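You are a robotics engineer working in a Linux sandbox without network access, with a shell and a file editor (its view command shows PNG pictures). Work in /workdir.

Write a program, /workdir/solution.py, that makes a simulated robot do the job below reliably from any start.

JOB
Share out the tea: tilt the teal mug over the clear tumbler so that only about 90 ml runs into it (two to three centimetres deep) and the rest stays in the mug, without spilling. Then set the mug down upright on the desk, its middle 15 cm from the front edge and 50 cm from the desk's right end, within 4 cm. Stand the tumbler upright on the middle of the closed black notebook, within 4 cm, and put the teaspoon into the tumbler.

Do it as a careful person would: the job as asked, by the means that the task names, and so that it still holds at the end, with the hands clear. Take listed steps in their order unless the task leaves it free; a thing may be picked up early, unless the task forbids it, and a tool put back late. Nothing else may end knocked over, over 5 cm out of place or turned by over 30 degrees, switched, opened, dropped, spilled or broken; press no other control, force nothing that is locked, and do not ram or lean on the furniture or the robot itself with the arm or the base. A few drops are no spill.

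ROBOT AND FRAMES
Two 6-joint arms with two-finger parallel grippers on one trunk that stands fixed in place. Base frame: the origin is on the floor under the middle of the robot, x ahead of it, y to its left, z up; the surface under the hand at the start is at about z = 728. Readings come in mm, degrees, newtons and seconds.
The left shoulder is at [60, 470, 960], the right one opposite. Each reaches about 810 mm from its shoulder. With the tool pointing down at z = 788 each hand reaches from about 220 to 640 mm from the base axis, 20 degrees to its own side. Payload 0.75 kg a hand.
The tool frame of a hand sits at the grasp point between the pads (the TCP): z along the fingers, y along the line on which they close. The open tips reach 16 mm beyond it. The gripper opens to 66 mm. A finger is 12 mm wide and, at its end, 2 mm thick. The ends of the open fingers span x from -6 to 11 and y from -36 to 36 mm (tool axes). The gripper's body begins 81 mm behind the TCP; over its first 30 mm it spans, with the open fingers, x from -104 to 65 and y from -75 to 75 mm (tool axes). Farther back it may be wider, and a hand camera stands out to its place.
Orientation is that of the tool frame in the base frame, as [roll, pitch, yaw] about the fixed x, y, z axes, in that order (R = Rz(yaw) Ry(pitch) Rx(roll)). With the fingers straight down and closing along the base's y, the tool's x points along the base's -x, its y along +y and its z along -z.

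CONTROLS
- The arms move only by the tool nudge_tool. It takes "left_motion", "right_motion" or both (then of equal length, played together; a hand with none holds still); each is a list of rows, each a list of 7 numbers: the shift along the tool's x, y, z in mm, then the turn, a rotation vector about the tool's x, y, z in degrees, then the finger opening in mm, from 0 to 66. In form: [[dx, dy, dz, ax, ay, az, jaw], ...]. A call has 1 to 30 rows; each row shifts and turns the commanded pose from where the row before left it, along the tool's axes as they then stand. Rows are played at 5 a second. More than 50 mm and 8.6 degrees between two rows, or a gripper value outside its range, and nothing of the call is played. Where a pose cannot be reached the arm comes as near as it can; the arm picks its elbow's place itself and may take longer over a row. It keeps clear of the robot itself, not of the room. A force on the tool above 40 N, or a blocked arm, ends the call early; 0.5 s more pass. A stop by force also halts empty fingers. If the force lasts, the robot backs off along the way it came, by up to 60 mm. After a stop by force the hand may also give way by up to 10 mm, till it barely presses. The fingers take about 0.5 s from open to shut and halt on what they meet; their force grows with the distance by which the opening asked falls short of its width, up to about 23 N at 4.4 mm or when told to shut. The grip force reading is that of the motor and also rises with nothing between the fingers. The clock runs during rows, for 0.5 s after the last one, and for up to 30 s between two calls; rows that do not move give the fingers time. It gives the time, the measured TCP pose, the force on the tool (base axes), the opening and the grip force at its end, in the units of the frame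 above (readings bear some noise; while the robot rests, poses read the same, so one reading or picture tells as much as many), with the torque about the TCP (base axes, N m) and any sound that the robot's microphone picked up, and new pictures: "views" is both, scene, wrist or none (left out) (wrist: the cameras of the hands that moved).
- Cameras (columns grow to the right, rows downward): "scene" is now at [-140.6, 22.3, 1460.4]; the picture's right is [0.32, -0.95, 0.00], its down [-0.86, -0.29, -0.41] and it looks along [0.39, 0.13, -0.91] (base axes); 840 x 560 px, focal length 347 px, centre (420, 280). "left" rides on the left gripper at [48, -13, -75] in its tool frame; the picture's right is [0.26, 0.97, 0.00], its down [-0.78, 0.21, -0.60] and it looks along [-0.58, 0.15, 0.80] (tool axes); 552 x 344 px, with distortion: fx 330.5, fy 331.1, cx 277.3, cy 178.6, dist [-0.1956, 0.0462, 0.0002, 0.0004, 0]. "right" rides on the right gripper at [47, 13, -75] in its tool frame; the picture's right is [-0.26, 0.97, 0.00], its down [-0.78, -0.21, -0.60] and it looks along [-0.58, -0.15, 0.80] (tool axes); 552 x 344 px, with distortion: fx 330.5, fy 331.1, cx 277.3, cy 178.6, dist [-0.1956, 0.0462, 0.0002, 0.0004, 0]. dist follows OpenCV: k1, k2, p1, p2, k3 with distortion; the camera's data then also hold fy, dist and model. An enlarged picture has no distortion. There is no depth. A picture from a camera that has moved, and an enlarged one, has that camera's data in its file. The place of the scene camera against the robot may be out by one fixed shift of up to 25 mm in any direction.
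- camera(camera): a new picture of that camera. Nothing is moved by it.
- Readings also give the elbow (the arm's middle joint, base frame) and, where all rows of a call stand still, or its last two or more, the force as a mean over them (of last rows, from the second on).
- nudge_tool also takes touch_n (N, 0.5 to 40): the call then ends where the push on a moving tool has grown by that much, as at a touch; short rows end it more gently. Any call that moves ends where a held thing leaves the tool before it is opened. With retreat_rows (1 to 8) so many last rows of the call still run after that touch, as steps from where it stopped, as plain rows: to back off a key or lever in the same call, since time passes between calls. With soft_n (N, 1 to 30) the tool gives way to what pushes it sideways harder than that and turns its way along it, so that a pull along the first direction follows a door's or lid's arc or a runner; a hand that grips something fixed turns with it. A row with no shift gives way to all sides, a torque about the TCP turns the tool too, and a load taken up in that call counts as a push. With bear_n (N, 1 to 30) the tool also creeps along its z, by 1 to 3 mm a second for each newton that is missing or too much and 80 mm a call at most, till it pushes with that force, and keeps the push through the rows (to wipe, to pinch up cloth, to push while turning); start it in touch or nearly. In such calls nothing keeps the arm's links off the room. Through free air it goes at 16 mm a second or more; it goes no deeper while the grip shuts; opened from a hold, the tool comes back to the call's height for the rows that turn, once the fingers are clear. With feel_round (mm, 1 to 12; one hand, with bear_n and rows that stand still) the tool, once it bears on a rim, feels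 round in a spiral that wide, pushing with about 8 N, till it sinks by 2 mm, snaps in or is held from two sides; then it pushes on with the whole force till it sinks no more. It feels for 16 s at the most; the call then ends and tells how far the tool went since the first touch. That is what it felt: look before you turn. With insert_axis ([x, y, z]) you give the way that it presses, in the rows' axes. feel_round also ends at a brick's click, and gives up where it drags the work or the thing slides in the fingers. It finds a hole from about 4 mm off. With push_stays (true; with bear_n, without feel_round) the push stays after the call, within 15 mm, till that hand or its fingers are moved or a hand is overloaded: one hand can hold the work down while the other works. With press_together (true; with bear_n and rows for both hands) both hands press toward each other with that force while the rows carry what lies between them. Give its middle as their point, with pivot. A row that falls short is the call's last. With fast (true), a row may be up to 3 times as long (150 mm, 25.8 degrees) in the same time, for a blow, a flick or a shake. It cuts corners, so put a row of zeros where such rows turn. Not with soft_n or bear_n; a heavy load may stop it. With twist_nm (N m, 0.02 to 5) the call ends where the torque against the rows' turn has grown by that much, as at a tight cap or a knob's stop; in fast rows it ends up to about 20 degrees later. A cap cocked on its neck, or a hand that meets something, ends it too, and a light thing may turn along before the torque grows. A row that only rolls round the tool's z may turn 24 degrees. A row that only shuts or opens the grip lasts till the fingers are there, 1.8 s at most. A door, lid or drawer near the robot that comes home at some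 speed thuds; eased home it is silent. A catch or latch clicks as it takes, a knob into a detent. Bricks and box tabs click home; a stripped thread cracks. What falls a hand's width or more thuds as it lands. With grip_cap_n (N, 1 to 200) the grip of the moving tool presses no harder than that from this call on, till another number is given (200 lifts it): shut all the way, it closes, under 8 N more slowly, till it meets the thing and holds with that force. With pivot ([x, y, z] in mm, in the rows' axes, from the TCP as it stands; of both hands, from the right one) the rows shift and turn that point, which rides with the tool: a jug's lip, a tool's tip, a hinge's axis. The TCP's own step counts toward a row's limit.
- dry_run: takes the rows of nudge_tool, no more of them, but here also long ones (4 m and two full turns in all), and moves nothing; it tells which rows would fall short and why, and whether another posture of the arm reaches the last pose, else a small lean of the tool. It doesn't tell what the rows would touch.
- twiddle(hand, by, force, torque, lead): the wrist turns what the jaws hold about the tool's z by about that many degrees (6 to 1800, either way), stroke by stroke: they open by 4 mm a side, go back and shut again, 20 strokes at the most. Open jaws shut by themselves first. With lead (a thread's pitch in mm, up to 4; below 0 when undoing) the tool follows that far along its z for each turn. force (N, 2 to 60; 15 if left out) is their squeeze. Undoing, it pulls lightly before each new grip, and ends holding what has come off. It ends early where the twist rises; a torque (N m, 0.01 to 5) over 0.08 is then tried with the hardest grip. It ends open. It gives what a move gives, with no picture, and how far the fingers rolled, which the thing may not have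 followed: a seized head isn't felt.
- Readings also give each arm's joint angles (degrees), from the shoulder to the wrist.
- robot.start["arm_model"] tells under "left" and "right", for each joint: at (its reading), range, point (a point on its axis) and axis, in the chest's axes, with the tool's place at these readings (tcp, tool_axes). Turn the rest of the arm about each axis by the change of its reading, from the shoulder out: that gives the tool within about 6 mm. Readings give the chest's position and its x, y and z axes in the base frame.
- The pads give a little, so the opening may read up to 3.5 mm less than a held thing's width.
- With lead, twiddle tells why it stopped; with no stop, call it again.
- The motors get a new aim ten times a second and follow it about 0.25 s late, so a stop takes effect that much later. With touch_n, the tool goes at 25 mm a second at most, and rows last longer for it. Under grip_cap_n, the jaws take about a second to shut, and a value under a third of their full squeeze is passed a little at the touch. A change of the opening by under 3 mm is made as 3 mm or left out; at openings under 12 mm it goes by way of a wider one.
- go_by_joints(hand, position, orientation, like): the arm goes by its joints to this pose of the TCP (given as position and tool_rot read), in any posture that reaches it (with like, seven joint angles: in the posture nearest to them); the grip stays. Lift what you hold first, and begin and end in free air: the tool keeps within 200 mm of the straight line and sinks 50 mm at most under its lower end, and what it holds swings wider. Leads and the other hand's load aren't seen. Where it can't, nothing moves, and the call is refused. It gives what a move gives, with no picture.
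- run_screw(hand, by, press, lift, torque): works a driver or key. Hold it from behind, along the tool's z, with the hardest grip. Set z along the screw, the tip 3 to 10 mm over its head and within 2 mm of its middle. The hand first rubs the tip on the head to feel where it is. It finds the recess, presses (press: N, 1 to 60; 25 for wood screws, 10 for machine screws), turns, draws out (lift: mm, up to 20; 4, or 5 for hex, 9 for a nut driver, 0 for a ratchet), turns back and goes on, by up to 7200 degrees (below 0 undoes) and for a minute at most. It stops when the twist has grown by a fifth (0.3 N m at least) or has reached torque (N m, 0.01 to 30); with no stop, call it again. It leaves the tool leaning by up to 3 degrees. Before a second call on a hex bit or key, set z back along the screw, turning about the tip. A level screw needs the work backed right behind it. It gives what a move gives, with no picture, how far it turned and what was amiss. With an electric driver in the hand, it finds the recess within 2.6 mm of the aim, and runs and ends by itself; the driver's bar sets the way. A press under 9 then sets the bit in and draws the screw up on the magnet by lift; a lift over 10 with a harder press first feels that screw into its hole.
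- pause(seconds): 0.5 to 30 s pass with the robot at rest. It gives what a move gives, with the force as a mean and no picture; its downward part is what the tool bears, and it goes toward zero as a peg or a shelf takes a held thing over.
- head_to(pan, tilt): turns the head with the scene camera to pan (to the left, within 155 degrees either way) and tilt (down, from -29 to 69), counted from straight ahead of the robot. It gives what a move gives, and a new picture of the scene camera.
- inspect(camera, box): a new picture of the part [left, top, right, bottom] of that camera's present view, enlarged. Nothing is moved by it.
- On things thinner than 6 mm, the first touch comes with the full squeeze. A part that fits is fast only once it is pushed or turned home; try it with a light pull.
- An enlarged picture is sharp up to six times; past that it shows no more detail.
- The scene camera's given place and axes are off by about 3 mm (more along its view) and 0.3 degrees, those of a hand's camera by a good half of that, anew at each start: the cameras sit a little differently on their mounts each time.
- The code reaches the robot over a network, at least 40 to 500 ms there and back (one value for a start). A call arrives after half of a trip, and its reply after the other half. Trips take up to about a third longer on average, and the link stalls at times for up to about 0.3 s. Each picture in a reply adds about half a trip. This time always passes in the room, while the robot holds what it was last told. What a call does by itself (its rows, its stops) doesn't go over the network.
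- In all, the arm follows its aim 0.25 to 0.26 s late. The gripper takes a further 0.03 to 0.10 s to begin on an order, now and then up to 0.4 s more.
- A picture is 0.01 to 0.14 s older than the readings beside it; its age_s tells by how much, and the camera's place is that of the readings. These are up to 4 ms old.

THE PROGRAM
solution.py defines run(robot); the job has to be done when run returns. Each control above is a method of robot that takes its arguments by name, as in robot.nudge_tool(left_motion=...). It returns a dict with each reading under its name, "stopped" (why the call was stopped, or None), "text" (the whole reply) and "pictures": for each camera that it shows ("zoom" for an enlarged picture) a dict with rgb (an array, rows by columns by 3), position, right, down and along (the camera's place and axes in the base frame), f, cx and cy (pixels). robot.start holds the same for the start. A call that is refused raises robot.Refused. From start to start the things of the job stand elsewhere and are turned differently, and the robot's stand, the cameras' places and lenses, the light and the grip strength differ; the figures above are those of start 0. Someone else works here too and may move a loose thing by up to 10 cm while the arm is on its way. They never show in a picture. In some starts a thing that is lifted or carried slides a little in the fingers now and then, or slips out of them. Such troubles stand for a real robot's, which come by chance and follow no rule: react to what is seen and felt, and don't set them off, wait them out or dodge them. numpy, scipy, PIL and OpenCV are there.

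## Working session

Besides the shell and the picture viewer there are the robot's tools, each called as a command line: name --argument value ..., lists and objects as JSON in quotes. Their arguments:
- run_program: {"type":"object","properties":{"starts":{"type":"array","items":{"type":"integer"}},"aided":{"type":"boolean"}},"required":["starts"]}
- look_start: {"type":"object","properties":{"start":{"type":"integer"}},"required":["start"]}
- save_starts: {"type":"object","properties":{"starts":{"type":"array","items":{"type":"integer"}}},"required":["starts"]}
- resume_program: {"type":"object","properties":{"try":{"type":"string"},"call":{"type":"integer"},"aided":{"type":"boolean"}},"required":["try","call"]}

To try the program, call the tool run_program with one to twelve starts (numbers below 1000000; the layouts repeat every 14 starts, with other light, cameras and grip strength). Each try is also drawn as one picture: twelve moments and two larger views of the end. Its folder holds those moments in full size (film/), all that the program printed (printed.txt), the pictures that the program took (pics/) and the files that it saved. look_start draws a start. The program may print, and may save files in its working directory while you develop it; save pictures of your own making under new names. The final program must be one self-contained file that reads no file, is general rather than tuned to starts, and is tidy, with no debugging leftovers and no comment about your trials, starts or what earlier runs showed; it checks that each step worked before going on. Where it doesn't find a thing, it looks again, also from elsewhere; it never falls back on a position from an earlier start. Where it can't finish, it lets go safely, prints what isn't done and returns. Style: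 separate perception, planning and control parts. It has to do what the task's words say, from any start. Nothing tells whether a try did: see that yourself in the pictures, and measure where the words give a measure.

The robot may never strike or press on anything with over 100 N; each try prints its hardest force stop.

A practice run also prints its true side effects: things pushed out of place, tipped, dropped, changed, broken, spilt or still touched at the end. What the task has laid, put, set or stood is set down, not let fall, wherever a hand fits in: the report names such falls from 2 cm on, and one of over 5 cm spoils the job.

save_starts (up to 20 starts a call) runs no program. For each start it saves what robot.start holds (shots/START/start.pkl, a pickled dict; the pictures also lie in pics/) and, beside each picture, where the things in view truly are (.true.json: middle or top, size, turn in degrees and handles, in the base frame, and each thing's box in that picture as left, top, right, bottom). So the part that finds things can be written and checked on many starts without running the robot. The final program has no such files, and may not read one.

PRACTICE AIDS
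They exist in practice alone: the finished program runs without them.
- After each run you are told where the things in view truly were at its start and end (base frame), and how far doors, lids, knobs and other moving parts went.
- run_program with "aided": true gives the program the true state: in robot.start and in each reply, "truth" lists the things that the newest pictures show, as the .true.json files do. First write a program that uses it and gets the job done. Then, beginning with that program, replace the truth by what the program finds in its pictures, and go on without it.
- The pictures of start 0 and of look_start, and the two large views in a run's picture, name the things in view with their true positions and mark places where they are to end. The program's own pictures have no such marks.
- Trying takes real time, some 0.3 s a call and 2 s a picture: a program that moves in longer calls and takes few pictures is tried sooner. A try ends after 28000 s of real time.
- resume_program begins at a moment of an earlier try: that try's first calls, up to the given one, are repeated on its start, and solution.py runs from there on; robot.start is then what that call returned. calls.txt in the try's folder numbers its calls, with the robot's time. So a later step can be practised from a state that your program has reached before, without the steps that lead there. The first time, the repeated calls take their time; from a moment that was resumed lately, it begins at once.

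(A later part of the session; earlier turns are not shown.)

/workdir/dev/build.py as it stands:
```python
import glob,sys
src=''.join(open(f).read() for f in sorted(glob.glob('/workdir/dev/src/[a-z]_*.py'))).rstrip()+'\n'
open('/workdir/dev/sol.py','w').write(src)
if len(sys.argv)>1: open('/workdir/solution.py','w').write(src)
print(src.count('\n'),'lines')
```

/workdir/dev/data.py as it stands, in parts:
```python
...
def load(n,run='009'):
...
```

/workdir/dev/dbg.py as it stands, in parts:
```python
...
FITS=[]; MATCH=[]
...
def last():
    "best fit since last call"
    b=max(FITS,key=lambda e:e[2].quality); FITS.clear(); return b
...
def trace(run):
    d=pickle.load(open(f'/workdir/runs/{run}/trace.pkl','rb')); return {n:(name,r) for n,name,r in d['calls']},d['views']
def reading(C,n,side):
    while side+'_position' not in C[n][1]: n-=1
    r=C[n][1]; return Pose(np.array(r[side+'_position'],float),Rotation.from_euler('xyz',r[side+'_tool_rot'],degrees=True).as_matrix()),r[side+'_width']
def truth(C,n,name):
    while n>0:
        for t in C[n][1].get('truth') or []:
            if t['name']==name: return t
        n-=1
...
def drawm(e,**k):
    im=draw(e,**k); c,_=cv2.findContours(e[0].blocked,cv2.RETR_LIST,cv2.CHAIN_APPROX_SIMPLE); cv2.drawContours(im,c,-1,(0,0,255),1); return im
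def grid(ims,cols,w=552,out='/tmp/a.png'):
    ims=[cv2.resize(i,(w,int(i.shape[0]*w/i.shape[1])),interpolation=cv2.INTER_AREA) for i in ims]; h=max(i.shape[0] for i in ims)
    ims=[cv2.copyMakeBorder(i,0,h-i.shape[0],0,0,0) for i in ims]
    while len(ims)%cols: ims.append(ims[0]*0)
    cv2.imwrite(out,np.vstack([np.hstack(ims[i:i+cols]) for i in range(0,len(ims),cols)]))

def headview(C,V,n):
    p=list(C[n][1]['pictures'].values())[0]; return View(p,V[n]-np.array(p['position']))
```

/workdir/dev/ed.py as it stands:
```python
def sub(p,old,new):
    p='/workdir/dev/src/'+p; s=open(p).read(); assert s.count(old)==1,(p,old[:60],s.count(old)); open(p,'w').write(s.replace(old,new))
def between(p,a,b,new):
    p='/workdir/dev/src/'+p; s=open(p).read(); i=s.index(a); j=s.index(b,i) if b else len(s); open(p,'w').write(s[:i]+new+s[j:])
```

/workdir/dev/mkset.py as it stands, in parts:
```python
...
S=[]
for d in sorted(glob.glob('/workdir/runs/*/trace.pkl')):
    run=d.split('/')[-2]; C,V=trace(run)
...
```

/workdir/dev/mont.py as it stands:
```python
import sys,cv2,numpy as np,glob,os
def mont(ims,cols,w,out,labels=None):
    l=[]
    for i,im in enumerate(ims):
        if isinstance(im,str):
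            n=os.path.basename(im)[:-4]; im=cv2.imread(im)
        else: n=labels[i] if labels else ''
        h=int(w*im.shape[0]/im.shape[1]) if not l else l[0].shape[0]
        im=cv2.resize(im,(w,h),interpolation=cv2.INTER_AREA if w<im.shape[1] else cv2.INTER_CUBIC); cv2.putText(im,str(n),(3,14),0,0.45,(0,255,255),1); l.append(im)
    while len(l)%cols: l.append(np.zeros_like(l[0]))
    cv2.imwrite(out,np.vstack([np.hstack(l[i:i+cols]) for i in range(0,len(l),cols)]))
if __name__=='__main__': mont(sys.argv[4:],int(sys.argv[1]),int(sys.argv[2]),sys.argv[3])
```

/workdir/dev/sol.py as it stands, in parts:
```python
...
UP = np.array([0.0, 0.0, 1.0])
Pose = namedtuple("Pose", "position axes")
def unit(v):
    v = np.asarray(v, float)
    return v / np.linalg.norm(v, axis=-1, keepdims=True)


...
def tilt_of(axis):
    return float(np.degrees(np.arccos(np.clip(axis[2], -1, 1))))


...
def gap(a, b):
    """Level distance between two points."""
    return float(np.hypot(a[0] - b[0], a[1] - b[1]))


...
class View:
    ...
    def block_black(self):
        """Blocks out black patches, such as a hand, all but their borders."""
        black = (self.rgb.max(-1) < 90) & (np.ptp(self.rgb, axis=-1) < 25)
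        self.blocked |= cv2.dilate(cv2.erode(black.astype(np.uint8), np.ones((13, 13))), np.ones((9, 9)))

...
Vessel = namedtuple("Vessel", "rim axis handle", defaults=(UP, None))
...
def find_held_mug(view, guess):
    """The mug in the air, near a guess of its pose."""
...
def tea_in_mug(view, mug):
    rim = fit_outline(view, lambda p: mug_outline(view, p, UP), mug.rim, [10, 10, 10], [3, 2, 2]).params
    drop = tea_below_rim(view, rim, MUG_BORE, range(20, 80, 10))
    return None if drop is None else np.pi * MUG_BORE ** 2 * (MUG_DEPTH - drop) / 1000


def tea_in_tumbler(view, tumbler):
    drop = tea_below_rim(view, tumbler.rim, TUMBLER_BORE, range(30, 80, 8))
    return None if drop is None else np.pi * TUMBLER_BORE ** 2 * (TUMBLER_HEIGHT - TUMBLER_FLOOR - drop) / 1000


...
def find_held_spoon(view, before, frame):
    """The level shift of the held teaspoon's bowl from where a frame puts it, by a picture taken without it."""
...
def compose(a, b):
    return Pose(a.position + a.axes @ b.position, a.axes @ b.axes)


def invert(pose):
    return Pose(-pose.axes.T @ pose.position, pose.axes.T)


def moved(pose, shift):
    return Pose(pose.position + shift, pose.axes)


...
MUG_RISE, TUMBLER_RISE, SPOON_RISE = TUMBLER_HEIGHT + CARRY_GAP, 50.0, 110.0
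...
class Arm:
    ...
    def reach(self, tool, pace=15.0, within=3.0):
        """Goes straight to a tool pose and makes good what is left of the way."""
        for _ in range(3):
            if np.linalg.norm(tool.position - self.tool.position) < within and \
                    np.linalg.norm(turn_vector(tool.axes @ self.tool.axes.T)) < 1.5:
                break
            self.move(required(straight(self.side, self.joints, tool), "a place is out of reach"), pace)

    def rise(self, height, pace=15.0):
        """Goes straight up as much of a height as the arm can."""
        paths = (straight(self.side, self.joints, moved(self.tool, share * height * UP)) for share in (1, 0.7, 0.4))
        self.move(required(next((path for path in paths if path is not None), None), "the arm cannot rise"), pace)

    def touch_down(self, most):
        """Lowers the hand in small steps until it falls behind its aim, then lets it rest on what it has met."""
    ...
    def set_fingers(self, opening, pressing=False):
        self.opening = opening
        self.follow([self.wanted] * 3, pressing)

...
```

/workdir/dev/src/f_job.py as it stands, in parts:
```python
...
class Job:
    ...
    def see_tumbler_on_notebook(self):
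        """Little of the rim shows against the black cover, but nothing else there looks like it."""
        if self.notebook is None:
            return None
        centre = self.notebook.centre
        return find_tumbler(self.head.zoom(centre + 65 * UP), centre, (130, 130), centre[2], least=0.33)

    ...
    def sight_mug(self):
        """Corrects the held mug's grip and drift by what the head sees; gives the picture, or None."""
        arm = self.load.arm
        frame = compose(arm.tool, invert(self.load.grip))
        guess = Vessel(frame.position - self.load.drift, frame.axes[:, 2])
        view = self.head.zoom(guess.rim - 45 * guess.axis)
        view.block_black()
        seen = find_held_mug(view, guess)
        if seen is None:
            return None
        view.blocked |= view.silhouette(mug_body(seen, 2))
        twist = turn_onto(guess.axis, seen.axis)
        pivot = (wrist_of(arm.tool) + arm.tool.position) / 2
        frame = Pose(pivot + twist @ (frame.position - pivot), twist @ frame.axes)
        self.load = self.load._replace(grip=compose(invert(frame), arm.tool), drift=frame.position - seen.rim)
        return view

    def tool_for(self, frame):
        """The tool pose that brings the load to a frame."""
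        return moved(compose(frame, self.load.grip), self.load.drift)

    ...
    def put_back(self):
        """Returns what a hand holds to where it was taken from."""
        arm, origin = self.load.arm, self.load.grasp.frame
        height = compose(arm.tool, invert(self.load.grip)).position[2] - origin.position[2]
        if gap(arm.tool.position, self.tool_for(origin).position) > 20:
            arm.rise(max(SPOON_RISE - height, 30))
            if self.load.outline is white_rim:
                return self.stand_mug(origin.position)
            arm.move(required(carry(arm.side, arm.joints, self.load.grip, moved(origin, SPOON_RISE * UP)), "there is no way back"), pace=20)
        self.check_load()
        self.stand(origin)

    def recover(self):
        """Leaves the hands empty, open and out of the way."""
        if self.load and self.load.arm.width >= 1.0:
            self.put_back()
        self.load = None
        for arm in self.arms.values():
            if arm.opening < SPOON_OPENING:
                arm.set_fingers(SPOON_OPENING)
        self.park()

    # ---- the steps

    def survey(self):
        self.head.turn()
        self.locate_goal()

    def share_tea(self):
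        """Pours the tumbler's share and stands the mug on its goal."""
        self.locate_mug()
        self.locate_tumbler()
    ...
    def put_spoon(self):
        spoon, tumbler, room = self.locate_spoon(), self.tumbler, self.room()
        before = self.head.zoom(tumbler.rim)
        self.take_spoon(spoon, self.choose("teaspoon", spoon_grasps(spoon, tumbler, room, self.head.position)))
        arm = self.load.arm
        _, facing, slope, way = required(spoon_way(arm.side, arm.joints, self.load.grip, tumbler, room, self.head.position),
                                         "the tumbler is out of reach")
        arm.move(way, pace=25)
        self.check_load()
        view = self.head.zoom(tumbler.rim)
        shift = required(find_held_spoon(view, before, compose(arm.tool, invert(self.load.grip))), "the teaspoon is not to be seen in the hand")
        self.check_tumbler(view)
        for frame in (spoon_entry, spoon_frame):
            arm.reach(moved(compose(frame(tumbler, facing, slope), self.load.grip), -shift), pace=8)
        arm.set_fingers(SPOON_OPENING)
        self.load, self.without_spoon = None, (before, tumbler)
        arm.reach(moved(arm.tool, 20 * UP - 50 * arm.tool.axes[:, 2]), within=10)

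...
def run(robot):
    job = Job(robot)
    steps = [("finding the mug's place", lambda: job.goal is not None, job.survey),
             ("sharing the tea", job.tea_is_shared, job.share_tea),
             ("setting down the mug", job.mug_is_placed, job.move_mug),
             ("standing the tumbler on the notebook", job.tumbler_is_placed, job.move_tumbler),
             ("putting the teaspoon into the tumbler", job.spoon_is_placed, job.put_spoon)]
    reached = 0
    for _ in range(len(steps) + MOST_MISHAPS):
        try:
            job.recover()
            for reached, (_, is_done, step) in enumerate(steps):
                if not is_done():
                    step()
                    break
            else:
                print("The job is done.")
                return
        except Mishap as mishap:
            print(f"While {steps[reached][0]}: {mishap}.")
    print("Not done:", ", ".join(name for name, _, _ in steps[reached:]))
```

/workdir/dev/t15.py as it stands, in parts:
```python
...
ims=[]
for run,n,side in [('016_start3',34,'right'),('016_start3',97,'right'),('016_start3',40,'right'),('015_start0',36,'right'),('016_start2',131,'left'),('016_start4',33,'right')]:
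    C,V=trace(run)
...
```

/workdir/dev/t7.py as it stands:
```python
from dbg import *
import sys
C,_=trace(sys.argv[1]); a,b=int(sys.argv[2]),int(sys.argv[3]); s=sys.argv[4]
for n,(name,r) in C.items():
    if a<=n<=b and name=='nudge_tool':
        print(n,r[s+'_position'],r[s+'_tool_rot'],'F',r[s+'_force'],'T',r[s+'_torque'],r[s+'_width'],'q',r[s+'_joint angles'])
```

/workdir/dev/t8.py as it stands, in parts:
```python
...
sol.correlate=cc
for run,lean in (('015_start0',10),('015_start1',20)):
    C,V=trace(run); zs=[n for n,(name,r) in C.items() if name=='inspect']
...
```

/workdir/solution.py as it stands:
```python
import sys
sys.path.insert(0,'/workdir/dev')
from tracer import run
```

```bash
cd /workdir/dev; sed -i 's/least=0.33/least=0.31/' src/f_job.py; python build.py; cat > vol.py <<'E'
"cross-check of poured volume: mug before/after and tumbler"
from dbg import *
import sys,re
for d in sorted(glob.glob('/workdir/runs/*/trace.pkl')):
    run=d.split('/')[-2]
    if not any(run.startswith(a) for a in sys.argv[1:]): continue
    C,V=trace(run); L=open(d.replace('trace.pkl','log.txt')).read()
    tt=re.findall(r'\[(\d+)\] tea_in_tumbler: (\S+)',L)
    if not tt: continue
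    before=re.findall(r'tea_in_mug: (\S+)',L); after=[]; tum=[]
    for n,x,y in re.findall(r'\[(\d+)\] find_mug: rim\[ *(\S+) +(\S+)',L):
        if int(n)>int(tt[-1][0]):
            r=tea_in_mug(headview(C,V,int(n)),Vessel(np.array([float(x),float(y),824])))
            if r: after.append(r)
    for n,x,y,z in re.findall(r'\[(\d+)\] find_tumbler: rim\[ *(\S+) +(\S+) +([\d.]+)',L):
        if int(n)>int(tt[-1][0]) and C[int(n)][0]=='inspect':
            r=tea_in_tumbler(headview(C,V,int(n)),Vessel(np.array([float(x),float(y),float(z)]))); tum.append(r and round(r))
    print(run,'mug',before[-1],'->',round(np.median(after),1) if after else None,'diff',round(float(before[-1])-np.median(after)) if after else None,'tumbler',[t[1] for t in tt],tum[:4])
E
python vol.py 013 014 015 016; cat > t18.py <<'E'
from dbg import *
import re
ims=[]
for run in ['016_start3','016_start2','016_start4','015_start0','015_start1']:
    C,V=trace(run); L=open(f'/workdir/runs/{run}/log.txt').read()
    for n,rest in re.findall(r'\[(\d+)\] find_held_mug: (.*)',L):
        n=int(n); v=headview(C,V,n); t,w=reading(C,n,'right'); m=truth(C,n,'mug')
        g=re.findall(r'grip \[(.*?)\] \[(.*?)\] drift \[(.*?)\]',L[:L.index(f'[{n}] find_held_mug')])[-1]
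        gp,gz,dr=(np.array(x.split(),float) for x in g); gz=unit(gz)
        best=None
        for fl in(1,-1):
            y=unit(np.array([fl,0,0.])-fl*gz[0]*gz); ax=np.stack([np.cross(y,gz),y,gz],1)
            f=compose(t,invert(Pose(gp,ax))); d=np.linalg.norm(f.position-45*f.axes[:,2]-m['centre'])
            if best is None or d<best[0]: best=(d,f)
        f=best[1]; v.block_black(); FITS.clear(); r=find_held_mug(v,Vessel(f.position-dr,f.axes[:,2])); e=last()
        print(run,n,rest[:62],'->',r and (r.rim,round(tilt_of(r.axis),1)),round(e[2].quality,2),'true tilt',m['tilt'])
        if run=='016_start3': ims.append(drawm(e))
grid(ims[:6],3,560)
E
python t18.py | cut -c1-190 | sed 's/hNone//; s/array//'
```

```text
1542 lines
013_start0 mug 129.8 -> None diff None tumbler ['93.6'] [97, 95]
014_start1 mug 117.7 -> None diff None tumbler ['96.4'] [102, 95]
014_start2 mug 152.2 -> None diff None tumbler ['97.0'] [102, 95]
015_start0 mug 129.9 -> None diff None tumbler ['94.2'] [98, 95, 101]
015_start1 mug 117.5 -> None diff None tumbler ['95.1'] [100, 98, 104]
015_start2 mug 152.3 -> None diff None tumbler ['99.0'] [104, 93, 94, 94]
016_start2 mug 152.3 -> None diff None tumbler ['93.1'] [97, 91, 92, 91]
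016_start3 mug 149.0 -> None diff None tumbler ['86.5'] [90, 88, 89, 89]
016_start4 mug 139.1 -> None diff None tumbler ['100.1'] [102, 95, 94, 95]
016_start3 34 None q=0.35 pic=34 -> (([412.6, -10.2, 976.8]), 29.3) 0.56 true tilt 31
016_start3 40 None q=0.44 pic=40 -> (([ 435.3, -176.2,  869.5]), 0.7) 0.64 true tilt 2
016_start3 90 rim[434.4  -9.2 936. ] tilt 29.3@-68  q=0.53 pic=90 -> (([435.5,  -9.3, 934.8]), 29.5) 0.74 true tilt 30
016_start3 94 rim[433.8  -7.7 908.4] tilt 45.7@-70  q=0.54 pic=94 -> (([433.8,  -7.7, 908.3]), 45.7) 0.76 true tilt 46
016_start3 97 None q=0.45 pic=97 -> (([433.8, -11.2, 895.5]), 44.5) 0.73 true tilt 45
016_start3 103 None q=0.41 pic=103 -> (([ 423.8, -147.1,  867.8]), 1.6) 0.73 true tilt 2
016_start3 135 rim[440.6  -8.6 947.7] tilt 32.0@-68  q=0.55 pic=135 -> (([440.5,  -8.6, 947.9]), 32.0) 0.73 true tilt 32
016_start3 139 rim[430.8  -8.8 911.1] tilt 45.2@-71  q=0.57 pic=139 -> (([430.4,  -8.7, 911.6]), 45.1) 0.77 true tilt 46
016_start3 142 rim[432.4 -10.3 894.3] tilt 44.5@-70  q=0.58 pic=142 -> (([432.4, -10.3, 894.2]), 44.5) 0.8 true tilt 45
016_start3 151 None q=0.45 pic=151 -> (([ 389.2, -272.3,  883.3]), 2.1) 0.68 true tilt 3
016_start2 34 rim[302.6  -4.8 942.8] tilt 31.3@-79  q=0.64 pic=34 -> (([302.7,  -4.8, 942.7]), 31.3) 0.78 true tilt 32
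016_start2 38 rim[300.6  -6.5 912.1] tilt 44.7@-79  q=0.64 pic=38 -> (([300.6,  -6.5, 912.1]), 44.6) 0.82 true tilt 45
016_start2 41 rim[303.5  -9.3 894.6] tilt 44.0@-80  q=0.66 pic=41 -> (([303.4,  -9.2, 894.7]), 44.0) 0.84 true tilt 44
016_start2 50 rim[ 370.7 -272.2  873.7] tilt 1.1@87  q=0.59 pic=50 -> (([ 370.6, -272.1,  873.9]), 1.1) 0.74 true tilt 1
016_start4 33 rim[288.6 -96.  942.5] tilt 33.7@-84  q=0.61 pic=33 -> (([288.6, -96. , 942.5]), 33.7) 0.7 true tilt 34
016_start4 35 rim[282.6 -99.7 913.6] tilt 41.2@-88  q=0.63 pic=35 -> (([282.5, -99.6, 913.8]), 41.1) 0.73 true tilt 42
016_start4 38 rim[ 286.5 -100.9  895. ] tilt 47.3@-90  q=0.66 pic=38 -> (([ 286.5, -100.8,  895.2]), 47.3) 0.84 true tilt 48
016_start4 47 rim[ 369.5 -281.4  870.6] tilt 2.2@54  q=0.61 pic=47 -> (([ 369.4, -281.3,  870.8]), 2.2) 0.7 true tilt 2
015_start0 33 rim[ 283.1 -100.5  939.2] tilt 35.7@-82  q=0.67 pic=33 -> (([ 283. , -100.4,  939.4]), 35.6) 0.89 true tilt 36
015_start0 36 rim[ 282.8 -112.3  904.5] tilt 46.6@-79  q=0.64 pic=36 -> (([ 282.9, -112.3,  904.5]), 46.6) 0.87 true tilt 47
015_start0 38 rim[ 283.7 -109.6  892.9] tilt 47.6@-80  q=0.66 pic=38 -> (([ 283.7, -109.6,  892.9]), 47.6) 0.89 true tilt 48
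015_start0 47 rim[ 362.9 -265.2  873. ] tilt 1.7@-174  q=0.60 pic=47 -> (([ 363.6, -265.7,  872.1]), 1.7) 0.76 true tilt 2
015_start1 35 rim[394.8 -96.3 942.1] tilt 36.7@-92  q=0.59 pic=35 -> (([395.3, -96.3, 941.5]), 36.7) 0.74 true tilt 37
015_start1 37 rim[ 394.  -106.6  903.6] tilt 49.5@-89  q=0.63 pic=37 -> (([ 394. , -106.6,  903.5]), 49.6) 0.79 true tilt 50
015_start1 39 rim[ 396.2 -106.7  891.6] tilt 50.1@-90  q=0.69 pic=39 -> (([ 396.1, -106.6,  891.8]), 50.1) 0.83 true tilt 51
015_start1 48 rim[ 412.3 -315.7  878.2] tilt 1.4@134  q=0.58 pic=48 -> (([ 412.6, -315.9,  877.8]), 1.3) 0.75 true tilt 1
```

```bash
cd /workdir/dev; cat > e3.py <<'E'
from ed import *
sub('f_job.py','''        arm = self.load.arm
        arm.reach(moved(self.tool_for(frame), 15 * UP), pace=10, within=4)
        arm.touch_down(45)
        arm.set_fingers(''','''        self.load.arm.reach(moved(self.tool_for(frame), 15 * UP), pace=10, within=4)
        self.lower(45)

    def lower(self, most):
        arm = self.load.arm
        arm.touch_down(most)
        arm.set_fingers(''')
sub('f_job.py','''        height = compose(arm.tool, invert(self.load.grip)).position[2] - origin.position[2]
        if gap(arm.tool.position, self.tool_for(origin).position) > 20:
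            arm.rise(max(SPOON_RISE - height, 30))
''','''        place = self.held_frame().position - self.load.drift
        if gap(place, origin.position) > 25:
            with suppress(Mishap):
                arm.rise(max(origin.position[2] + SPOON_RISE - place[2], 30))
''')
sub('f_job.py','''        arm = self.load.arm
        frame = compose(arm.tool, invert(self.load.grip))
        guess =''','''        arm, frame = self.load.arm, self.held_frame()
        guess =''')
sub('f_job.py','find_held_spoon(view, before, compose(arm.tool, invert(self.load.grip)))','find_held_spoon(view, before, self.held_frame())')
sub('f_job.py','''    def tool_for(''','''    def held_frame(self):
        """The load's frame by the arm's readings."""
        return compose(self.load.arm.tool, invert(self.load.grip))

    def tool_for(''')
sub('f_job.py','''    # ---- the steps
''','''    def give_up(self):
        """Ends with empty hands: what cannot be put back is lowered where it is."""
        with suppress(Mishap):
            self.recover()
        if self.load:
            with suppress(Mishap):
                self.lower(250)

    # ---- the steps
''')
sub('f_job.py','''    print("Not done:"''','''    job.give_up()
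    print("Not done:"''')
E
python e3.py && python build.py; cat ../solution.py
```

```text
1558 lines
import sys
sys.path.insert(0,'/workdir/dev')
from tracer import run
```

run_program --starts '[9,4,8,12]' --aided true

```text
start 9: the program ran to its end; ended at 227 s after 128 calls; force stops 0; side effects: none; picture: runs/018_start9/film.png
truly, at the start (base frame, mm): mug middle [297.0, -211.0, 775.0], turned 41.0 degrees; tumbler middle [433.0, -158.0, 774.0], turned 177.0 degrees; desk front top [378.0, -95.0, 728.0], turned -135.0 degrees; notebook middle [483.0, 35.0, 734.0], turned 38.0 degrees; teaspoon middle [639.0, 270.0, 735.0], turned 128.0 degrees; right speaker power switch middle [344.0, -603.0, 1109.0], turned to -11.0 degrees (shut -11.0, open 11.0); monitor power button middle [535.0, -415.0, 868.0], slid to -0.0 (shut 0.0, open 2.0); input two release tab middle [453.0, -527.0, 857.0], turned to -0.0 degrees (shut 0.0, open 30.0); input one gain knob middle [471.0, -514.0, 849.0], turned to 0.0 degrees (shut 0.0, open 270.0); input two gain knob middle [436.0, -539.0, 849.0], turned to 0.0 degrees (shut 0.0, open 270.0); monitor mix knob middle [420.0, -550.0, 848.0], turned to 135.0 degrees (shut 0.0, open 270.0); left mouse button middle [422.0, -465.0, 762.0], slid to -0.0 (shut 0.0, open 1.0); memory card middle [444.0, -257.0, 729.0], turned -123.0 degrees; wireless mouse middle [394.0, -448.0, 752.0], turned -149.0 degrees; scroll wheel middle [409.0, -473.0, 760.0], turned to 0.0 degrees (shut 0.0, open 360.0); right mouse button middle [396.0, -481.0, 762.0], slid to -0.0 (shut 0.0, open 1.0)
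truly, at the end (base frame, mm): mug middle [278.0, -226.0, 775.0], turned 42.0 degrees; tumbler middle [475.0, 11.0, 787.0], turned -69.0 degrees; desk front top [378.0, -95.0, 728.0], turned -135.0 degrees; notebook middle [483.0, 35.0, 734.0], turned 38.0 degrees; teaspoon middle [476.0, -3.0, 809.0], turned 71.0 degrees; right speaker power switch middle [344.0, -603.0, 1109.0], turned to -11.0 degrees (shut -11.0, open 11.0); monitor mix knob middle [420.0, -550.0, 848.0], turned to 135.0 degrees (shut 0.0, open 270.0); input two gain knob middle [436.0, -539.0, 849.0], turned to 0.0 degrees (shut 0.0, open 270.0); main volume knob middle [362.0, -590.0, 842.0], turned to 45.0 degrees (shut 0.0, open 270.0); headphone volume knob middle [338.0, -607.0, 849.0], turned to 0.0 degrees (shut 0.0, open 270.0); input one gain knob middle [471.0, -514.0, 849.0], turned to 0.0 degrees (shut 0.0, open 270.0); input one release tab middle [489.0, -503.0, 857.0], turned to -0.0 degrees (shut 0.0, open 30.0); headphone plug middle [344.0, -615.0, 822.0], turned -145.0 degrees; monitor power button middle [535.0, -415.0, 868.0], slid to -0.0 (shut 0.0, open 2.0); right mouse button middle [396.0, -481.0, 762.0], slid to -0.0 (shut 0.0, open 1.0); studio speaker middle [498.0, -669.0, 1082.0], turned -145.0 degrees
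truly, parts that move: right speaker power switch turns from -11 (shut) to 11 (open) degrees: -11 at the start, -11 to -11 on the way, -11 at the end; monitor power button slides from 0 (shut) to 2 (open) mm: -0 at the start, -0 to -0 on the way, -0 at the end; input two release tab turns from 0 (shut) to 30 (open) degrees: -0 at the start, -0 to -0 on the way, -0 at the end; input one gain knob turns from 0 (shut) to 270 (open) degrees: 0 at the start, 0 to 0 on the way, 0 at the end; input two gain knob turns from 0 (shut) to 270 (open) degrees: 0 at the start, 0 to 0 on the way, 0 at the end; monitor mix knob turns from 0 (shut) to 270 (open) degrees: 135 at the start, 135 to 135 on the way, 135 at the end; left mouse button slides from 0 (shut) to 1 (open) mm: -0 at the start, -0 to -0 on the way, -0 at the end; scroll wheel turns from 0 (shut) to 360 (open) degrees: 0 at the start, 0 to 0 on the way, 0 at the end
The tumbler holds 85 ml.
The job is done.

start 4: the program ran to its end; ended at 484 s after 329 calls; force stops 0; side effects: mug tipped; spilled 129 ml or g; spilled 15 ml, which were soaked up; mug was dropped, not set down; something was spilt; mug was let fall 9 cm into its place; picture: runs/018_start4/film.png
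truly, at the start (base frame, mm): mug middle [366.0, -262.0, 775.0], turned -95.0 degrees; tumbler middle [286.0, -134.0, 774.0], turned 113.0 degrees; desk front top [335.0, -100.0, 728.0], turned -90.0 degrees; notebook middle [387.0, 112.0, 734.0], turned -180.0 degrees; teaspoon middle [308.0, 350.0, 735.0], turned -27.0 degrees; memory card middle [496.0, -168.0, 729.0], turned -78.0 degrees; monitor power button middle [671.0, -215.0, 868.0], slid to -0.0 (shut 0.0, open 2.0); altgr key middle [530.0, 73.0, 736.0], slid to -0.0 (shut 0.0, open 2.0); menu key middle [531.0, 50.0, 736.0], slid to -0.0 (shut 0.0, open 2.0); space bar middle [529.0, 143.0, 736.0], slid to -0.0 (shut 0.0, open 2.0); enter key middle [534.0, -110.0, 736.0], slid to -0.0 (shut 0.0, open 2.0); right ctrl key middle [531.0, 27.0, 736.0], slid to -0.0 (shut 0.0, open 2.0); comma key middle [549.0, 99.0, 738.0], slid to -0.0 (shut 0.0, open 2.0); point key middle [549.0, 82.0, 738.0], slid to -0.0 (shut 0.0, open 2.0); m key middle [548.0, 117.0, 738.0], slid to -0.0 (shut 0.0, open 2.0); slash key middle [549.0, 64.0, 738.0], slid to -0.0 (shut 0.0, open 2.0)
truly, at the end (base frame, mm): mug middle [254.0, 37.0, 759.0], turned 169.0 degrees; tumbler middle [283.0, -141.0, 774.0], turned 100.0 degrees; desk front top [335.0, -100.0, 728.0], turned -90.0 degrees; notebook middle [387.0, 112.0, 734.0], turned -180.0 degrees; teaspoon middle [308.0, 350.0, 735.0], turned -27.0 degrees; microfibre cloth middle [379.0, 694.0, 731.0], its own corners [[214.0, 864.0, 731.0], [211.0, 540.0, 731.0], [535.0, 532.0, 731.0], [537.0, 855.0, 733.0]], 100% lying open; condenser microphone middle [550.0, -530.0, 738.0], turned 87.0 degrees; headphone volume knob middle [668.0, -490.0, 849.0], turned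 to 0.0 degrees (shut 0.0, open 270.0); wireless mouse middle [595.0, -338.0, 752.0], turned -104.0 degrees; main volume knob middle [673.0, -461.0, 842.0], turned to 45.0 degrees (shut 0.0, open 270.0); mouse pad middle [580.0, -346.0, 729.0], turned -98.0 degrees; right mouse button middle [619.0, -360.0, 762.0], slid to -0.0 (shut 0.0, open 1.0); headphone plug middle [678.0, -492.0, 822.0], turned -100.0 degrees; monitor mix knob middle [686.0, -392.0, 848.0], turned to 135.0 degrees (shut 0.0, open 270.0); input two gain knob middle [689.0, -373.0, 849.0], turned to 0.0 degrees (shut 0.0, open 270.0); floppy disk middle [595.0, 605.0, 730.0], turned -84.0 degrees
truly, parts that move: monitor power button slides from 0 (shut) to 2 (open) mm: -0 at the start, -0 to -0 on the way, -0 at the end; altgr key slides from 0 (shut) to 2 (open) mm: -0 at the start, -0 to -0 on the way, -0 at the end; menu key slides from 0 (shut) to 2 (open) mm: -0 at the start, -0 to -0 on the way, -0 at the end; space bar slides from 0 (shut) to 2 (open) mm: -0 at the start, -0 to -0 on the way, -0 at the end; enter key slides from 0 (shut) to 2 (open) mm: -0 at the start, -0 to -0 on the way, -0 at the end; right ctrl key slides from 0 (shut) to 2 (open) mm: -0 at the start, -0 to -0 on the way, -0 at the end; comma key slides from 0 (shut) to 2 (open) mm: -0 at the start, -0 to -0 on the way, -0 at the end; point key slides from 0 (shut) to 2 (open) mm: -0 at the start, -0 to -0 on the way, -0 at the end
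While sharing the tea: the rim has slid too far in the fingers.
While sharing the tea: the right arm was stopped in row 7 (right hand): the held thing left the tool.
While sharing the tea: the mug is not to be found.
While sharing the tea: the mug is not to be found.
While sharing the tea: the mug is not to be found.
While sharing the tea: the mug is not to be found.
While sharing the tea: the mug is not to be found.
While sharing the tea: the mug is not to be found.
While sharing the tea: the mug is not to be found.
While sharing the tea: the mug is not to be found.
While sharing the tea: the mug is not to be found.
While sharing the tea: the mug is not to be found.
While sharing the tea: the mug is not to be found.
While sharing the tea: the mug is not to be found.
Not done: sharing the tea, setting down the mug, standing the tumbler on the notebook, putting the teaspoon into the tumbler

start 8: the program ran to its end; ended at 287 s after 158 calls; force stops 0; side effects: none; picture: runs/018_start8/film.png
truly, at the start (base frame, mm): mug middle [450.0, -170.0, 775.0], turned -28.0 degrees; tumbler middle [310.0, -145.0, 774.0], turned 45.0 degrees; desk front top [385.0, -150.0, 728.0], turned -90.0 degrees; notebook middle [423.0, 63.0, 734.0], turned 102.0 degrees; teaspoon middle [438.0, 366.0, 735.0], turned 68.0 degrees; memory card middle [546.0, -218.0, 729.0], turned -78.0 degrees; altgr key middle [580.0, 23.0, 736.0], slid to -0.0 (shut 0.0, open 2.0); space bar middle [579.0, 93.0, 736.0], slid to -0.0 (shut 0.0, open 2.0); menu key middle [581.0, 0.0, 736.0], slid to -0.0 (shut 0.0, open 2.0); right ctrl key middle [581.0, -23.0, 736.0], slid to -0.0 (shut 0.0, open 2.0)
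truly, at the end (base frame, mm): mug middle [391.0, -314.0, 775.0], turned -171.0 degrees; tumbler middle [418.0, 49.0, 787.0], turned -131.0 degrees; desk front top [385.0, -150.0, 728.0], turned -90.0 degrees; notebook middle [423.0, 63.0, 734.0], turned 102.0 degrees; teaspoon middle [409.0, 40.0, 808.0], turned 57.0 degrees; microfibre cloth middle [429.0, 644.0, 731.0], its own corners [[264.0, 814.0, 731.0], [261.0, 490.0, 732.0], [585.0, 482.0, 731.0], [587.0, 805.0, 733.0]], 100% lying open
truly, parts that move: altgr key slides from 0 (shut) to 2 (open) mm: -0 at the start, -0 to -0 on the way, -0 at the end; space bar slides from 0 (shut) to 2 (open) mm: -0 at the start, -0 to -0 on the way, -0 at the end; menu key slides from 0 (shut) to 2 (open) mm: -0 at the start, -0 to -0 on the way, -0 at the end; right ctrl key slides from 0 (shut) to 2 (open) mm: -0 at the start, -0 to -0 on the way, -0 at the end; right speaker power switch turns from -11 (shut) to 11 (open) degrees: -11 at the start, -11 to -11 on the way, -11 at the end; monitor power button slides from 0 (shut) to 2 (open) mm: -0 at the start, -0 to -0 on the way, -0 at the end; enter key slides from 0 (shut) to 2 (open) mm: -0 at the start, -0 to -0 on the way, -0 at the end; keypad point key slides from 0 (shut) to 2 (open) mm: -0 at the start, -0 to -0 on the way, -0 at the end
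The tumbler holds 90 ml.
While standing the tumbler on the notebook: the rim has slid too far in the fingers.
The job is done.

start 12: the program ran to its end; ended at 537 s after 237 calls; force stops 0; side effects: none; picture: runs/018_start12/film.png
truly, at the start (base frame, mm): mug middle [294.0, -145.0, 775.0], turned 61.0 degrees; tumbler middle [379.0, 14.0, 774.0], turned 138.0 degrees; desk front top [335.0, -50.0, 728.0], turned -90.0 degrees; notebook middle [323.0, 187.0, 734.0], turned 74.0 degrees; teaspoon middle [269.0, 402.0, 735.0], turned 129.0 degrees; memory card middle [496.0, -118.0, 729.0], turned -78.0 degrees; enter key middle [534.0, -59.0, 736.0], slid to -0.0 (shut 0.0, open 2.0); keypad point key middle [534.0, -42.0, 736.0], slid to -0.0 (shut 0.0, open 2.0); keypad equals key middle [553.0, -59.0, 738.0], slid to -0.0 (shut 0.0, open 2.0); keypad zero key middle [533.0, -15.0, 736.0], slid to -0.0 (shut 0.0, open 2.0); keypad three key middle [553.0, -41.0, 738.0], slid to -0.0 (shut 0.0, open 2.0); keypad two key middle [552.0, -24.0, 738.0], slid to -0.0 (shut 0.0, open 2.0); monitor power button middle [671.0, -165.0, 868.0], slid to -0.0 (shut 0.0, open 2.0); keypad plus key middle [571.0, -59.0, 739.0], slid to -0.0 (shut 0.0, open 2.0); right key middle [533.0, 16.0, 736.0], slid to -0.0 (shut 0.0, open 2.0); keypad one key middle [552.0, -6.0, 738.0], slid to -0.0 (shut 0.0, open 2.0)
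truly, at the end (base frame, mm): mug middle [361.0, -229.0, 775.0], turned -174.0 degrees; tumbler middle [332.0, 184.0, 787.0], turned 129.0 degrees; desk front top [335.0, -50.0, 728.0], turned -90.0 degrees; notebook middle [323.0, 187.0, 734.0], turned 74.0 degrees; teaspoon middle [269.0, 402.0, 735.0], turned 129.0 degrees; microfibre cloth middle [379.0, 744.0, 731.0], its own corners [[213.0, 914.0, 731.0], [211.0, 590.0, 732.0], [534.0, 582.0, 731.0], [536.0, 905.0, 733.0]], 100% lying open; condenser microphone middle [550.0, -480.0, 738.0], turned 87.0 degrees; headphone volume knob middle [668.0, -440.0, 849.0], turned to 0.0 degrees (shut 0.0, open 270.0); main volume knob middle [673.0, -411.0, 842.0], turned to 45.0 degrees (shut 0.0, open 270.0); headphone plug middle [678.0, -442.0, 822.0], turned -100.0 degrees; ctrl key middle [527.0, 308.0, 736.0], slid to -0.0 (shut 0.0, open 2.0)
truly, parts that move: enter key slides from 0 (shut) to 2 (open) mm: -0 at the start, -0 to -0 on the way, -0 at the end; keypad point key slides from 0 (shut) to 2 (open) mm: -0 at the start, -0 to -0 on the way, -0 at the end; keypad equals key slides from 0 (shut) to 2 (open) mm: -0 at the start, -0 to -0 on the way, -0 at the end; keypad zero key slides from 0 (shut) to 2 (open) mm: -0 at the start, -0 to -0 on the way, -0 at the end; keypad three key slides from 0 (shut) to 2 (open) mm: -0 at the start, -0 to -0 on the way, -0 at the end; keypad two key slides from 0 (shut) to 2 (open) mm: -0 at the start, -0 to -0 on the way, -0 at the end; monitor power button slides from 0 (shut) to 2 (open) mm: -0 at the start, -0 to -0 on the way, -0 at the end; keypad plus key slides from 0 (shut) to 2 (open) mm: -0 at the start, -0 to -0 on the way, -0 at the end
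The tumbler holds 81 ml.
While standing the tumbler on the notebook: the rim has slid too far in the fingers.
While putting the teaspoon into the tumbler: the teaspoon is not where it was.
While putting the teaspoon into the tumbler: the teaspoon is not where it was.
While putting the teaspoon into the tumbler: the teaspoon is not where it was.
While putting the teaspoon into the tumbler: the teaspoon is not where it was.
While putting the teaspoon into the tumbler: the teaspoon is not where it was.
While putting the teaspoon into the tumbler: the teaspoon is not where it was.
While putting the teaspoon into the tumbler: the teaspoon is not where it was.
While putting the teaspoon into the tumbler: the teaspoon is not where it was.
While putting the teaspoon into the tumbler: the teaspoon is not where it was.
While putting the teaspoon into the tumbler: the teaspoon is not where it was.
While putting the teaspoon into the tumbler: the teaspoon is not where it was.
Not done: putting the teaspoon into the tumbler
```

```bash
cd /workdir/runs; f(){ grep -v " n=2 " | cut -c1-170 | sed 's/ not\[.*//'; }; awk '/^share_tea/{p=1} p' 018_start4/log.txt | f | head -50
```

```text
share_tea [14] mug[366.0, -262.0, 775.0]/-95.0/0 tum[286.0, -134.0, 774.0]/113.0/0
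  [16] find_mug: rim[ 368.2 -241.6  824. ] tilt 0.0@0 h-93 q=0.87 pic=16
  [17] find_tumbler: rim[ 286.3 -131.7  818.7] tilt 0.0@0 hNone q=0.99 pic=17
  [18] find_tumbler: rim[ 286.5 -131.5  818.7] tilt 0.0@0 hNone q=0.98 pic=18
  [19] tea_in_mug: 139.1 q=0.97 pic=19
  choose mug 36 right face 157 lean 10
take_vessel [19] mug[366.0, -262.0, 775.0]/-95.0/0 tum[286.0, -134.0, 774.0]/113.0/0
  [20] r n=17 at [ 333.6 -228.7  875.4] err [-0.4  0.1 -2.9] w=40.1 t=54
  [21] find_rim: rim[ 364.8 -244.3  820.9] tilt 4.5@-126 h-93 q=0.99 pic=21
  [22] r n=6 at [ 328.3 -231.7  842.5] err [-2.4 -0.2  0.2] w=40.1 t=57
  [23] find_rim: rim[ 364.4 -246.1  822. ] tilt 3.5@-119 h-93 q=0.88 pic=23
  [24] r n=6 at [ 330.4 -232.8  812.5] err [ 0.1  0.6 -0.9] w=40.1 t=59
  [25] find_rim: rim[ 364.2 -247.3  822.8] tilt 2.6@-132 h-93 q=0.92 pic=25
  [26] r n=3 at [ 330.  -235.3  804. ] err [-0.  -0.8  1.9] w=40.1 t=61
  [27] r n=3 at [ 330.3 -235.4  803.8] err [ 0.3 -0.6  0.1] w=4.6 t=63
  [28] r n=22 at [ 328.7 -235.7  920.3] err [-1.6 -0.3 -4.2] w=3.6 t=68
  [29] find_held_rim: rim[ 359.9 -256.3  912.3] tilt 5.5@-90 hNone q=0.80 pic=29
  grip [37.1 -7.1  6. ] [ -1.8  15.2 -55.2] drift [-4.  -5.7 -1.2]
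MISHAP in take_vessel the rim has slid too far in the fingers
MISHAP in share_tea the rim has slid too far in the fingers
recover [29] mug[358.0, -269.0, 863.0]/-108.0/4 tum[286.0, -134.0, 774.0]/113.0/0
put_back [29] mug[358.0, -269.0, 863.0]/-108.0/4 tum[286.0, -134.0, 774.0]/113.0/0
  [30] find_held_rim: rim[ 360.  -256.   912.7] tilt 5.5@-90 hNone q=0.78 pic=30
  grip [37.  -6.8  5.6] [ -1.8  15.2 -55.2] drift [-4.  -5.7 -1.2]
stand [30] mug[358.0, -268.0, 863.0]/-108.0/4 tum[286.0, -134.0, 774.0]/113.0/0
  [31] r n=13 at [ 333.  -226.   846.3] err [0.2 0.5 2.9] w=3.6 t=73
  [40] r n=3 at [ 330.9 -224.8  831.3] err [-0.1  0.5  1.6] w=39.5 t=84
  [41] r n=9 at [ 331.5 -224.7  906.6] err [0.6 0.1 0.3] w=39.5 t=87
  [42] r n=17 at [ 290.2 -419.7 1051. ] err [-2.4  0.9  1.9] w=39.5 t=91
share_tea [42] mug[362.0, -263.0, 775.0]/-108.0/0 tum[286.0, -134.0, 774.0]/113.0/0
  [44] find_mug: rim[ 367.5 -243.7  824. ] tilt 0.0@0 h-105 q=0.89 pic=44
  [45] find_tumbler: rim[ 286.6 -131.6  818.7] tilt 0.0@0 hNone q=0.98 pic=45
  [46] tea_in_mug: 139.3 q=1.00 pic=46
  choose mug 36 right face 145 lean 10
take_vessel [46] mug[362.0, -263.0, 775.0]/-108.0/0 tum[286.0, -134.0, 774.0]/113.0/0
  [47] r n=14 at [ 337.1 -223.9  876.8] err [ 0.3  0.2 -1.5] w=39.5 t=98
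  [48] find_rim: rim[ 363.1 -246.1  821.5] tilt 4.0@-115 h-105 q=0.88 pic=48
  [49] r n=7 at [ 331.6 -226.4  843.3] err [-0.7  0.1  0.5] w=39.5 t=102
  [50] find_rim: rim[ 363.  -247.9  821.8] tilt 3.3@-122 h-105 q=0.85 pic=50
  [51] r n=6 at [ 332.3 -229.2  813.2] err [ 0.  -0.9  0. ] w=39.5 t=104
  [52] find_rim: rim[ 362.7 -248.8  822.8] tilt 2.3@-123 h-105 q=0.89 pic=52
  [53] r n=3 at [ 333.1 -229.5  802.8] err [ 1.1 -0.3  0.7] w=39.5 t=106
  [54] r n=3 at [ 332.5 -228.8  802. ] err [-1.   0.7  0.1] w=4.6 t=108
  [55] r n=22 at [ 330.5 -228.6  917.3] err [-2.   0.2 -5.4] w=4.0 t=113
  [56] find_held_rim: rim[ 358.9 -251.   938.8] tilt 5.3@66 hNone q=0.89 pic=56
  grip [ 36.4  -3.9 -20.6] [  1.1   5.1 -57.1] drift [-4.8 -5.1 -1.2]
pour [56] mug[354.0, -270.0, 894.0]/-118.0/7 tum[286.0, -134.0, 774.0]/113.0/0
  [57] r n=21 at [289.7 -56.6 951.3] err [-0.8 -2.  -2.2] w=4.0 t=119
  [58] find_held_rim: None q=0.43 pic=58
  grip [ 36.4  -3.9 -20.6] [  1.1   5.1 -57.1] drift [-4.8 -5.1 -1.2]
```

```bash
cd /workdir/runs; f(){ grep -v " n=2 " | cut -c1-170 | sed 's/ not\[.*//; s/mug\[.*tum/tum/'; }; awk '/^move_tumbler/{p=1} p' 018_start8/log.txt | f | head -24; echo;  awk '/^move_tumbler/{p=1} p' 018_start12/log.txt | f | head -22; echo; awk '/^put_spoon/{p=1} p' 018_start12/log.txt | f | head -12
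```

```text
move_tumbler [69] tum[310.0, -145.0, 774.0]/45.0/0
  choose tumbler 7 right face 90 lean 26
take_vessel [69] tum[310.0, -145.0, 774.0]/45.0/0
  [70] r n=19 at [ 299.6 -105.2  872.4] err [-5.8  3.1 -4.1] w=39.6 t=131
  [71] find_rim: rim[ 315.9 -148.   816.6] tilt 4.3@108 hNone q=0.90 pic=71
  [72] r n=7 at [ 312.  -112.5  840.2] err [ 0.1 -0.9 -1.2] w=39.6 t=134
  [73] find_rim: rim[ 315.3 -149.1  817. ] tilt 4.3@74 hNone q=0.89 pic=73
  [74] r n=6 at [ 312.3 -113.3  814.2] err [ 1.  -0.6  2.4] w=39.6 t=136
  [75] find_rim: rim[ 315.2 -149.5  817.5] tilt 3.3@70 hNone q=0.92 pic=75
  [76] r n=4 at [ 311.2 -113.5  799.2] err [ 0.  -0.4 -1.1] w=39.6 t=138
  [77] r n=3 at [ 311.2 -113.6  799.1] err [ 0.2 -0.3  0.3] w=7.9 t=139
  [78] r n=12 at [ 310.7 -115.4  854.9] err [-0.5 -1.8 -7.2] w=3.9 t=142
  [79] find_held_rim: rim[ 306.9 -148.1  854.5] tilt 6.4@-38 hNone q=0.93 pic=79
  grip [32.6 -3.9 -1.5] [ -3.9  20.7 -53.3] drift [ 5.8 -4.7 -1.2]
MISHAP in take_vessel the rim has slid too far in the fingers
MISHAP in move_tumbler the rim has slid too far in the fingers
recover [79] tum[299.0, -143.0, 806.0]/25.0/3
put_back [79] tum[299.0, -143.0, 806.0]/25.0/3
  [80] find_held_rim: rim[ 307.1 -147.8  855.4] tilt 6.3@-44 hNone q=0.93 pic=80
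  grip [32.3 -3.8 -2.6] [ -4.3  21.3 -53. ] drift [ 5.8 -4.7 -1.2]
stand [80] tum[300.0, -143.0, 806.0]/25.0/3
  [81] r n=5 at [ 318.4 -117.2  836.1] err [-0.6 -0.1  6.2] w=3.9 t=145
  [88] r n=3 at [ 321.2 -114.3  825.7] err [0.6 1.5 1.5] w=39.8 t=153
  [89] r n=9 at [ 321.9 -115.9  899.3] err [ 0.7 -1.6 -1.4] w=39.8 t=155

move_tumbler [65] tum[379.0, 14.0, 774.0]/138.0/0
  choose tumbler 10 left face 105 lean -0
take_vessel [65] tum[379.0, 14.0, 774.0]/138.0/0
  [66] l n=26 at [430.7 327.3 998.2] err [ 0.6 -1.9 -3.4] w=40.0 t=125
  [67] l n=26 at [367.1  47.5 874.2] err [ 0.4 -0.   0.5] w=40.0 t=131
  [68] find_rim: rim[384.2  25.5 816.7] tilt 3.1@66 hNone q=0.92 pic=68
  [69] l n=7 at [371.1  60.8 840.1] err [-1.3  0.8  1.4] w=40.0 t=134
  [70] find_rim: rim[385.8  24.3 817.3] tilt 1.8@56 hNone q=0.86 pic=70
  [71] l n=6 at [374.4  60.6 808.2] err [ 0.4  1.8 -1.1] w=40.0 t=136
  [72] find_rim: rim[386.5  22.7 818.6] tilt 1.3@1 hNone q=0.83 pic=72
  [73] l n=3 at [374.7  56.1 801.1] err [-0.  -1.1  2.5] w=40.0 t=137
  [74] l n=3 at [374.3  55.6 800.5] err [-0.8  0.2 -0.2] w=2.6 t=139
  [75] l n=12 at [372.9  57.9 853.7] err [-1.4  2.3 -9.8] w=2.6 t=142
  [76] find_held_rim: rim[386.9  20.2 857.4] tilt 13.2@-147 hNone q=0.69 pic=76
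  grip [39.7  4.5 -5.6] [ -3.1  12.8 -55.8] drift [ 8.   9.7 -0.1]
MISHAP in take_vessel the rim has slid too far in the fingers
MISHAP in move_tumbler the rim has slid too far in the fingers
recover [76] tum[377.0, 17.0, 828.0]/138.0/1
put_back [76] tum[377.0, 17.0, 828.0]/138.0/1
  [77] find_held_rim: rim[386.5  20.7 858.8] tilt 11.8@-144 hNone q=0.67 pic=77
  grip [39.   4.4 -7.3] [ -3.4  11.2 -56.1] drift [ 8.   9.7 -0.1]
stand [77] tum[377.0, 17.0, 828.0]/138.0/1

put_spoon [131] tum[332.0, 184.0, 787.0]/129.0/0
  [132] find_spoon: [278.2 388.9 728. ] yaw 292 q=0.47 m=0.42 pic=132
  choose teaspoon 8 left face -75 lean 10
take_spoon [133] tum[332.0, 184.0, 787.0]/129.0/0
  [134] l n=25 at [268.7 429.9 816.9] err [ 2.  -2.1 -0.1] w=66.1 t=251
  [135] find_spoon: None q=0.20 m=0.25 pic=135
MISHAP in take_spoon the teaspoon is not where it was
MISHAP in put_spoon the teaspoon is not where it was
recover [135] tum[332.0, 184.0, 787.0]/129.0/0
  [136] l n=12 at [267.8 430.7 919.5] err [-0.9  0.8  1.5] w=66.1 t=254
  [137] l n=25 at [ 292.5  519.8 1046.9] err [-0.1  0.4 -2.2] w=66.1 t=260
  [139] find_mug: rim[ 379.  -227.2  824. ] tilt 0.0@0 h-174 q=0.88 pic=139
```

```bash
cd /workdir/runs; f(){ cut -c1-170 | sed 's/ not\[.*//'; }; awk '/^pour \[56/{p=1} p' 018_start4/log.txt | f | head -22; cd ../dev; python t7.py 018_start4 54 66 right | cut -c1-150; cat > t12.py <<'E'
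from dbg import *
C,V=trace('018_start4'); C2,V2=trace('018_start12')
def im(C,n): return list(C[n][1]['pictures'].values())[0]['rgb'][:,:,::-1].copy()
grid([im(C,29),im(C,56),im(C,58),im(C,60),im(C2,132),im(C2,135)],3,560)
E
python t12.py && echo ok
```

```text
pour [56] mug[354.0, -270.0, 894.0]/-118.0/7 tum[286.0, -134.0, 774.0]/113.0/0
  [57] r n=21 at [289.7 -56.6 951.3] err [-0.8 -2.  -2.2] w=4.0 t=119
  [58] find_held_rim: None q=0.43 pic=58
  grip [ 36.4  -3.9 -20.6] [  1.1   5.1 -57.1] drift [-4.8 -5.1 -1.2]
  [59] find_tumbler: rim[ 283.7 -136.9  818.7] tilt 0.0@0 hNone q=0.90 pic=59
  [60] find_held_mug: rim[295.4 -81.6 907.7] tilt 35.5@-95 hNone q=0.60 pic=60
  sighted grip [ 35.1   1.6 -19.9] [  0.3   8.2 -56.7] drift [ -4.8 -15.2  39.6]
  [61] r n=7 at [278.3 -83.9 960.1] err [ 1.  -0.9  1. ] w=3.8 t=124
  [62] find_held_mug: rim[270.9 -97.8 923. ] tilt 42.4@-99 hNone q=0.88 pic=62
  sighted grip [ 42.2  10.4 -17.9] [  4.4  13.3 -55.6] drift [ 16.  -30.1  22.8]
STOPPED stopped in row 7 (right hand): the held thing left the tool; the commanded pose is now the measured one | 127.0
  [63] r n=7 at [289.7 -92.2 940.4] err [0.5 2.2 6.5] w=0.0 t=127
MISHAP in pour the right arm was stopped in row 7 (right hand): the held thing left the tool
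MISHAP in share_tea the right arm was stopped in row 7 (right hand): the held thing left the tool
recover [63] mug[254.0, 37.0, 759.0]/169.0/89 tum[283.0, -141.0, 774.0]/100.0/0
  [64] r n=3 at [290.8 -90.5 942.7] err [0.7 1.4 2.6] w=31.9 t=128
  [65] r n=18 at [ 290.2 -422.9 1054.2] err [-2.4 -2.3  5.1] w=31.9 t=133
share_tea [65] mug[254.0, 37.0, 759.0]/169.0/89 tum[283.0, -141.0, 774.0]/100.0/0
  [67] find_mug: None q=0.20 pic=67
  [69] find_mug: None q=0.20 pic=69
  [71] find_mug: None q=0.20 pic=71
  [74] r n=8 at [ 268.5 -315.2 1010.8] err [-0.8  0.8 -2.2] w=65.9 t=140
54 [332.5, -228.8, 802.0] [-179.6, -9.8, -125.1] F [0.4, -0.1, 6.6] T [0.15, 0.19, -0.05] 4.6 q [42.8, 25.0, 0.0, 108.9, -2.9, 55.7, -10.3]
55 [330.5, -228.6, 917.3] [179.9, -10.3, -125.1] F [1.6, 1.7, -14.9] T [0.42, -0.25, 0.04] 4.0 q [42.9, 12.9, 0.0, 101.8, -2.1, 75.4, -11.3]
57 [289.7, -56.6, 951.3] [144.2, -4.3, -176.4] F [12.3, 14.4, -5.5] T [-0.32, 0.24, 0.25] 4.0 q [50.1, 11.3, 0.0, 104.2, 38.4, 46.1, 25.1]
61 [278.3, -83.9, 960.1] [133.2, -5.1, -174.3] F [10.6, 13.7, -8.2] T [-0.18, -0.34, -0.22] 3.8 q [44.7, 5.6, 0.0, 115.8, 58.7, 45.1, 2.5]
63 [289.7, -92.2, 940.4] [127.3, -8.0, -170.3] F [-1.3, -0.9, 0.3] T [-0.13, -0.23, -0.17] 0.0 q [39.3, 11.0, 0.0, 116.6, 69.1, 51.8, -12.3]
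64 [290.8, -90.5, 942.7] [126.5, -8.2, -170.6] F [9.9, 6.7, -3.9] T [0.0, 0.24, 0.32] 31.9 q [39.3, 11.0, 0.0, 116.6, 70.1, 51.8, -12.6]
65 [290.2, -422.9, 1054.2] [179.4, 1.4, -168.1] F [4.0, 2.2, -7.1] T [0.15, -0.4, 0.03] 31.9 q [11.1, -24.4, 0.0, 115.2, 0.6, 87.9, -0.9]
ok
```

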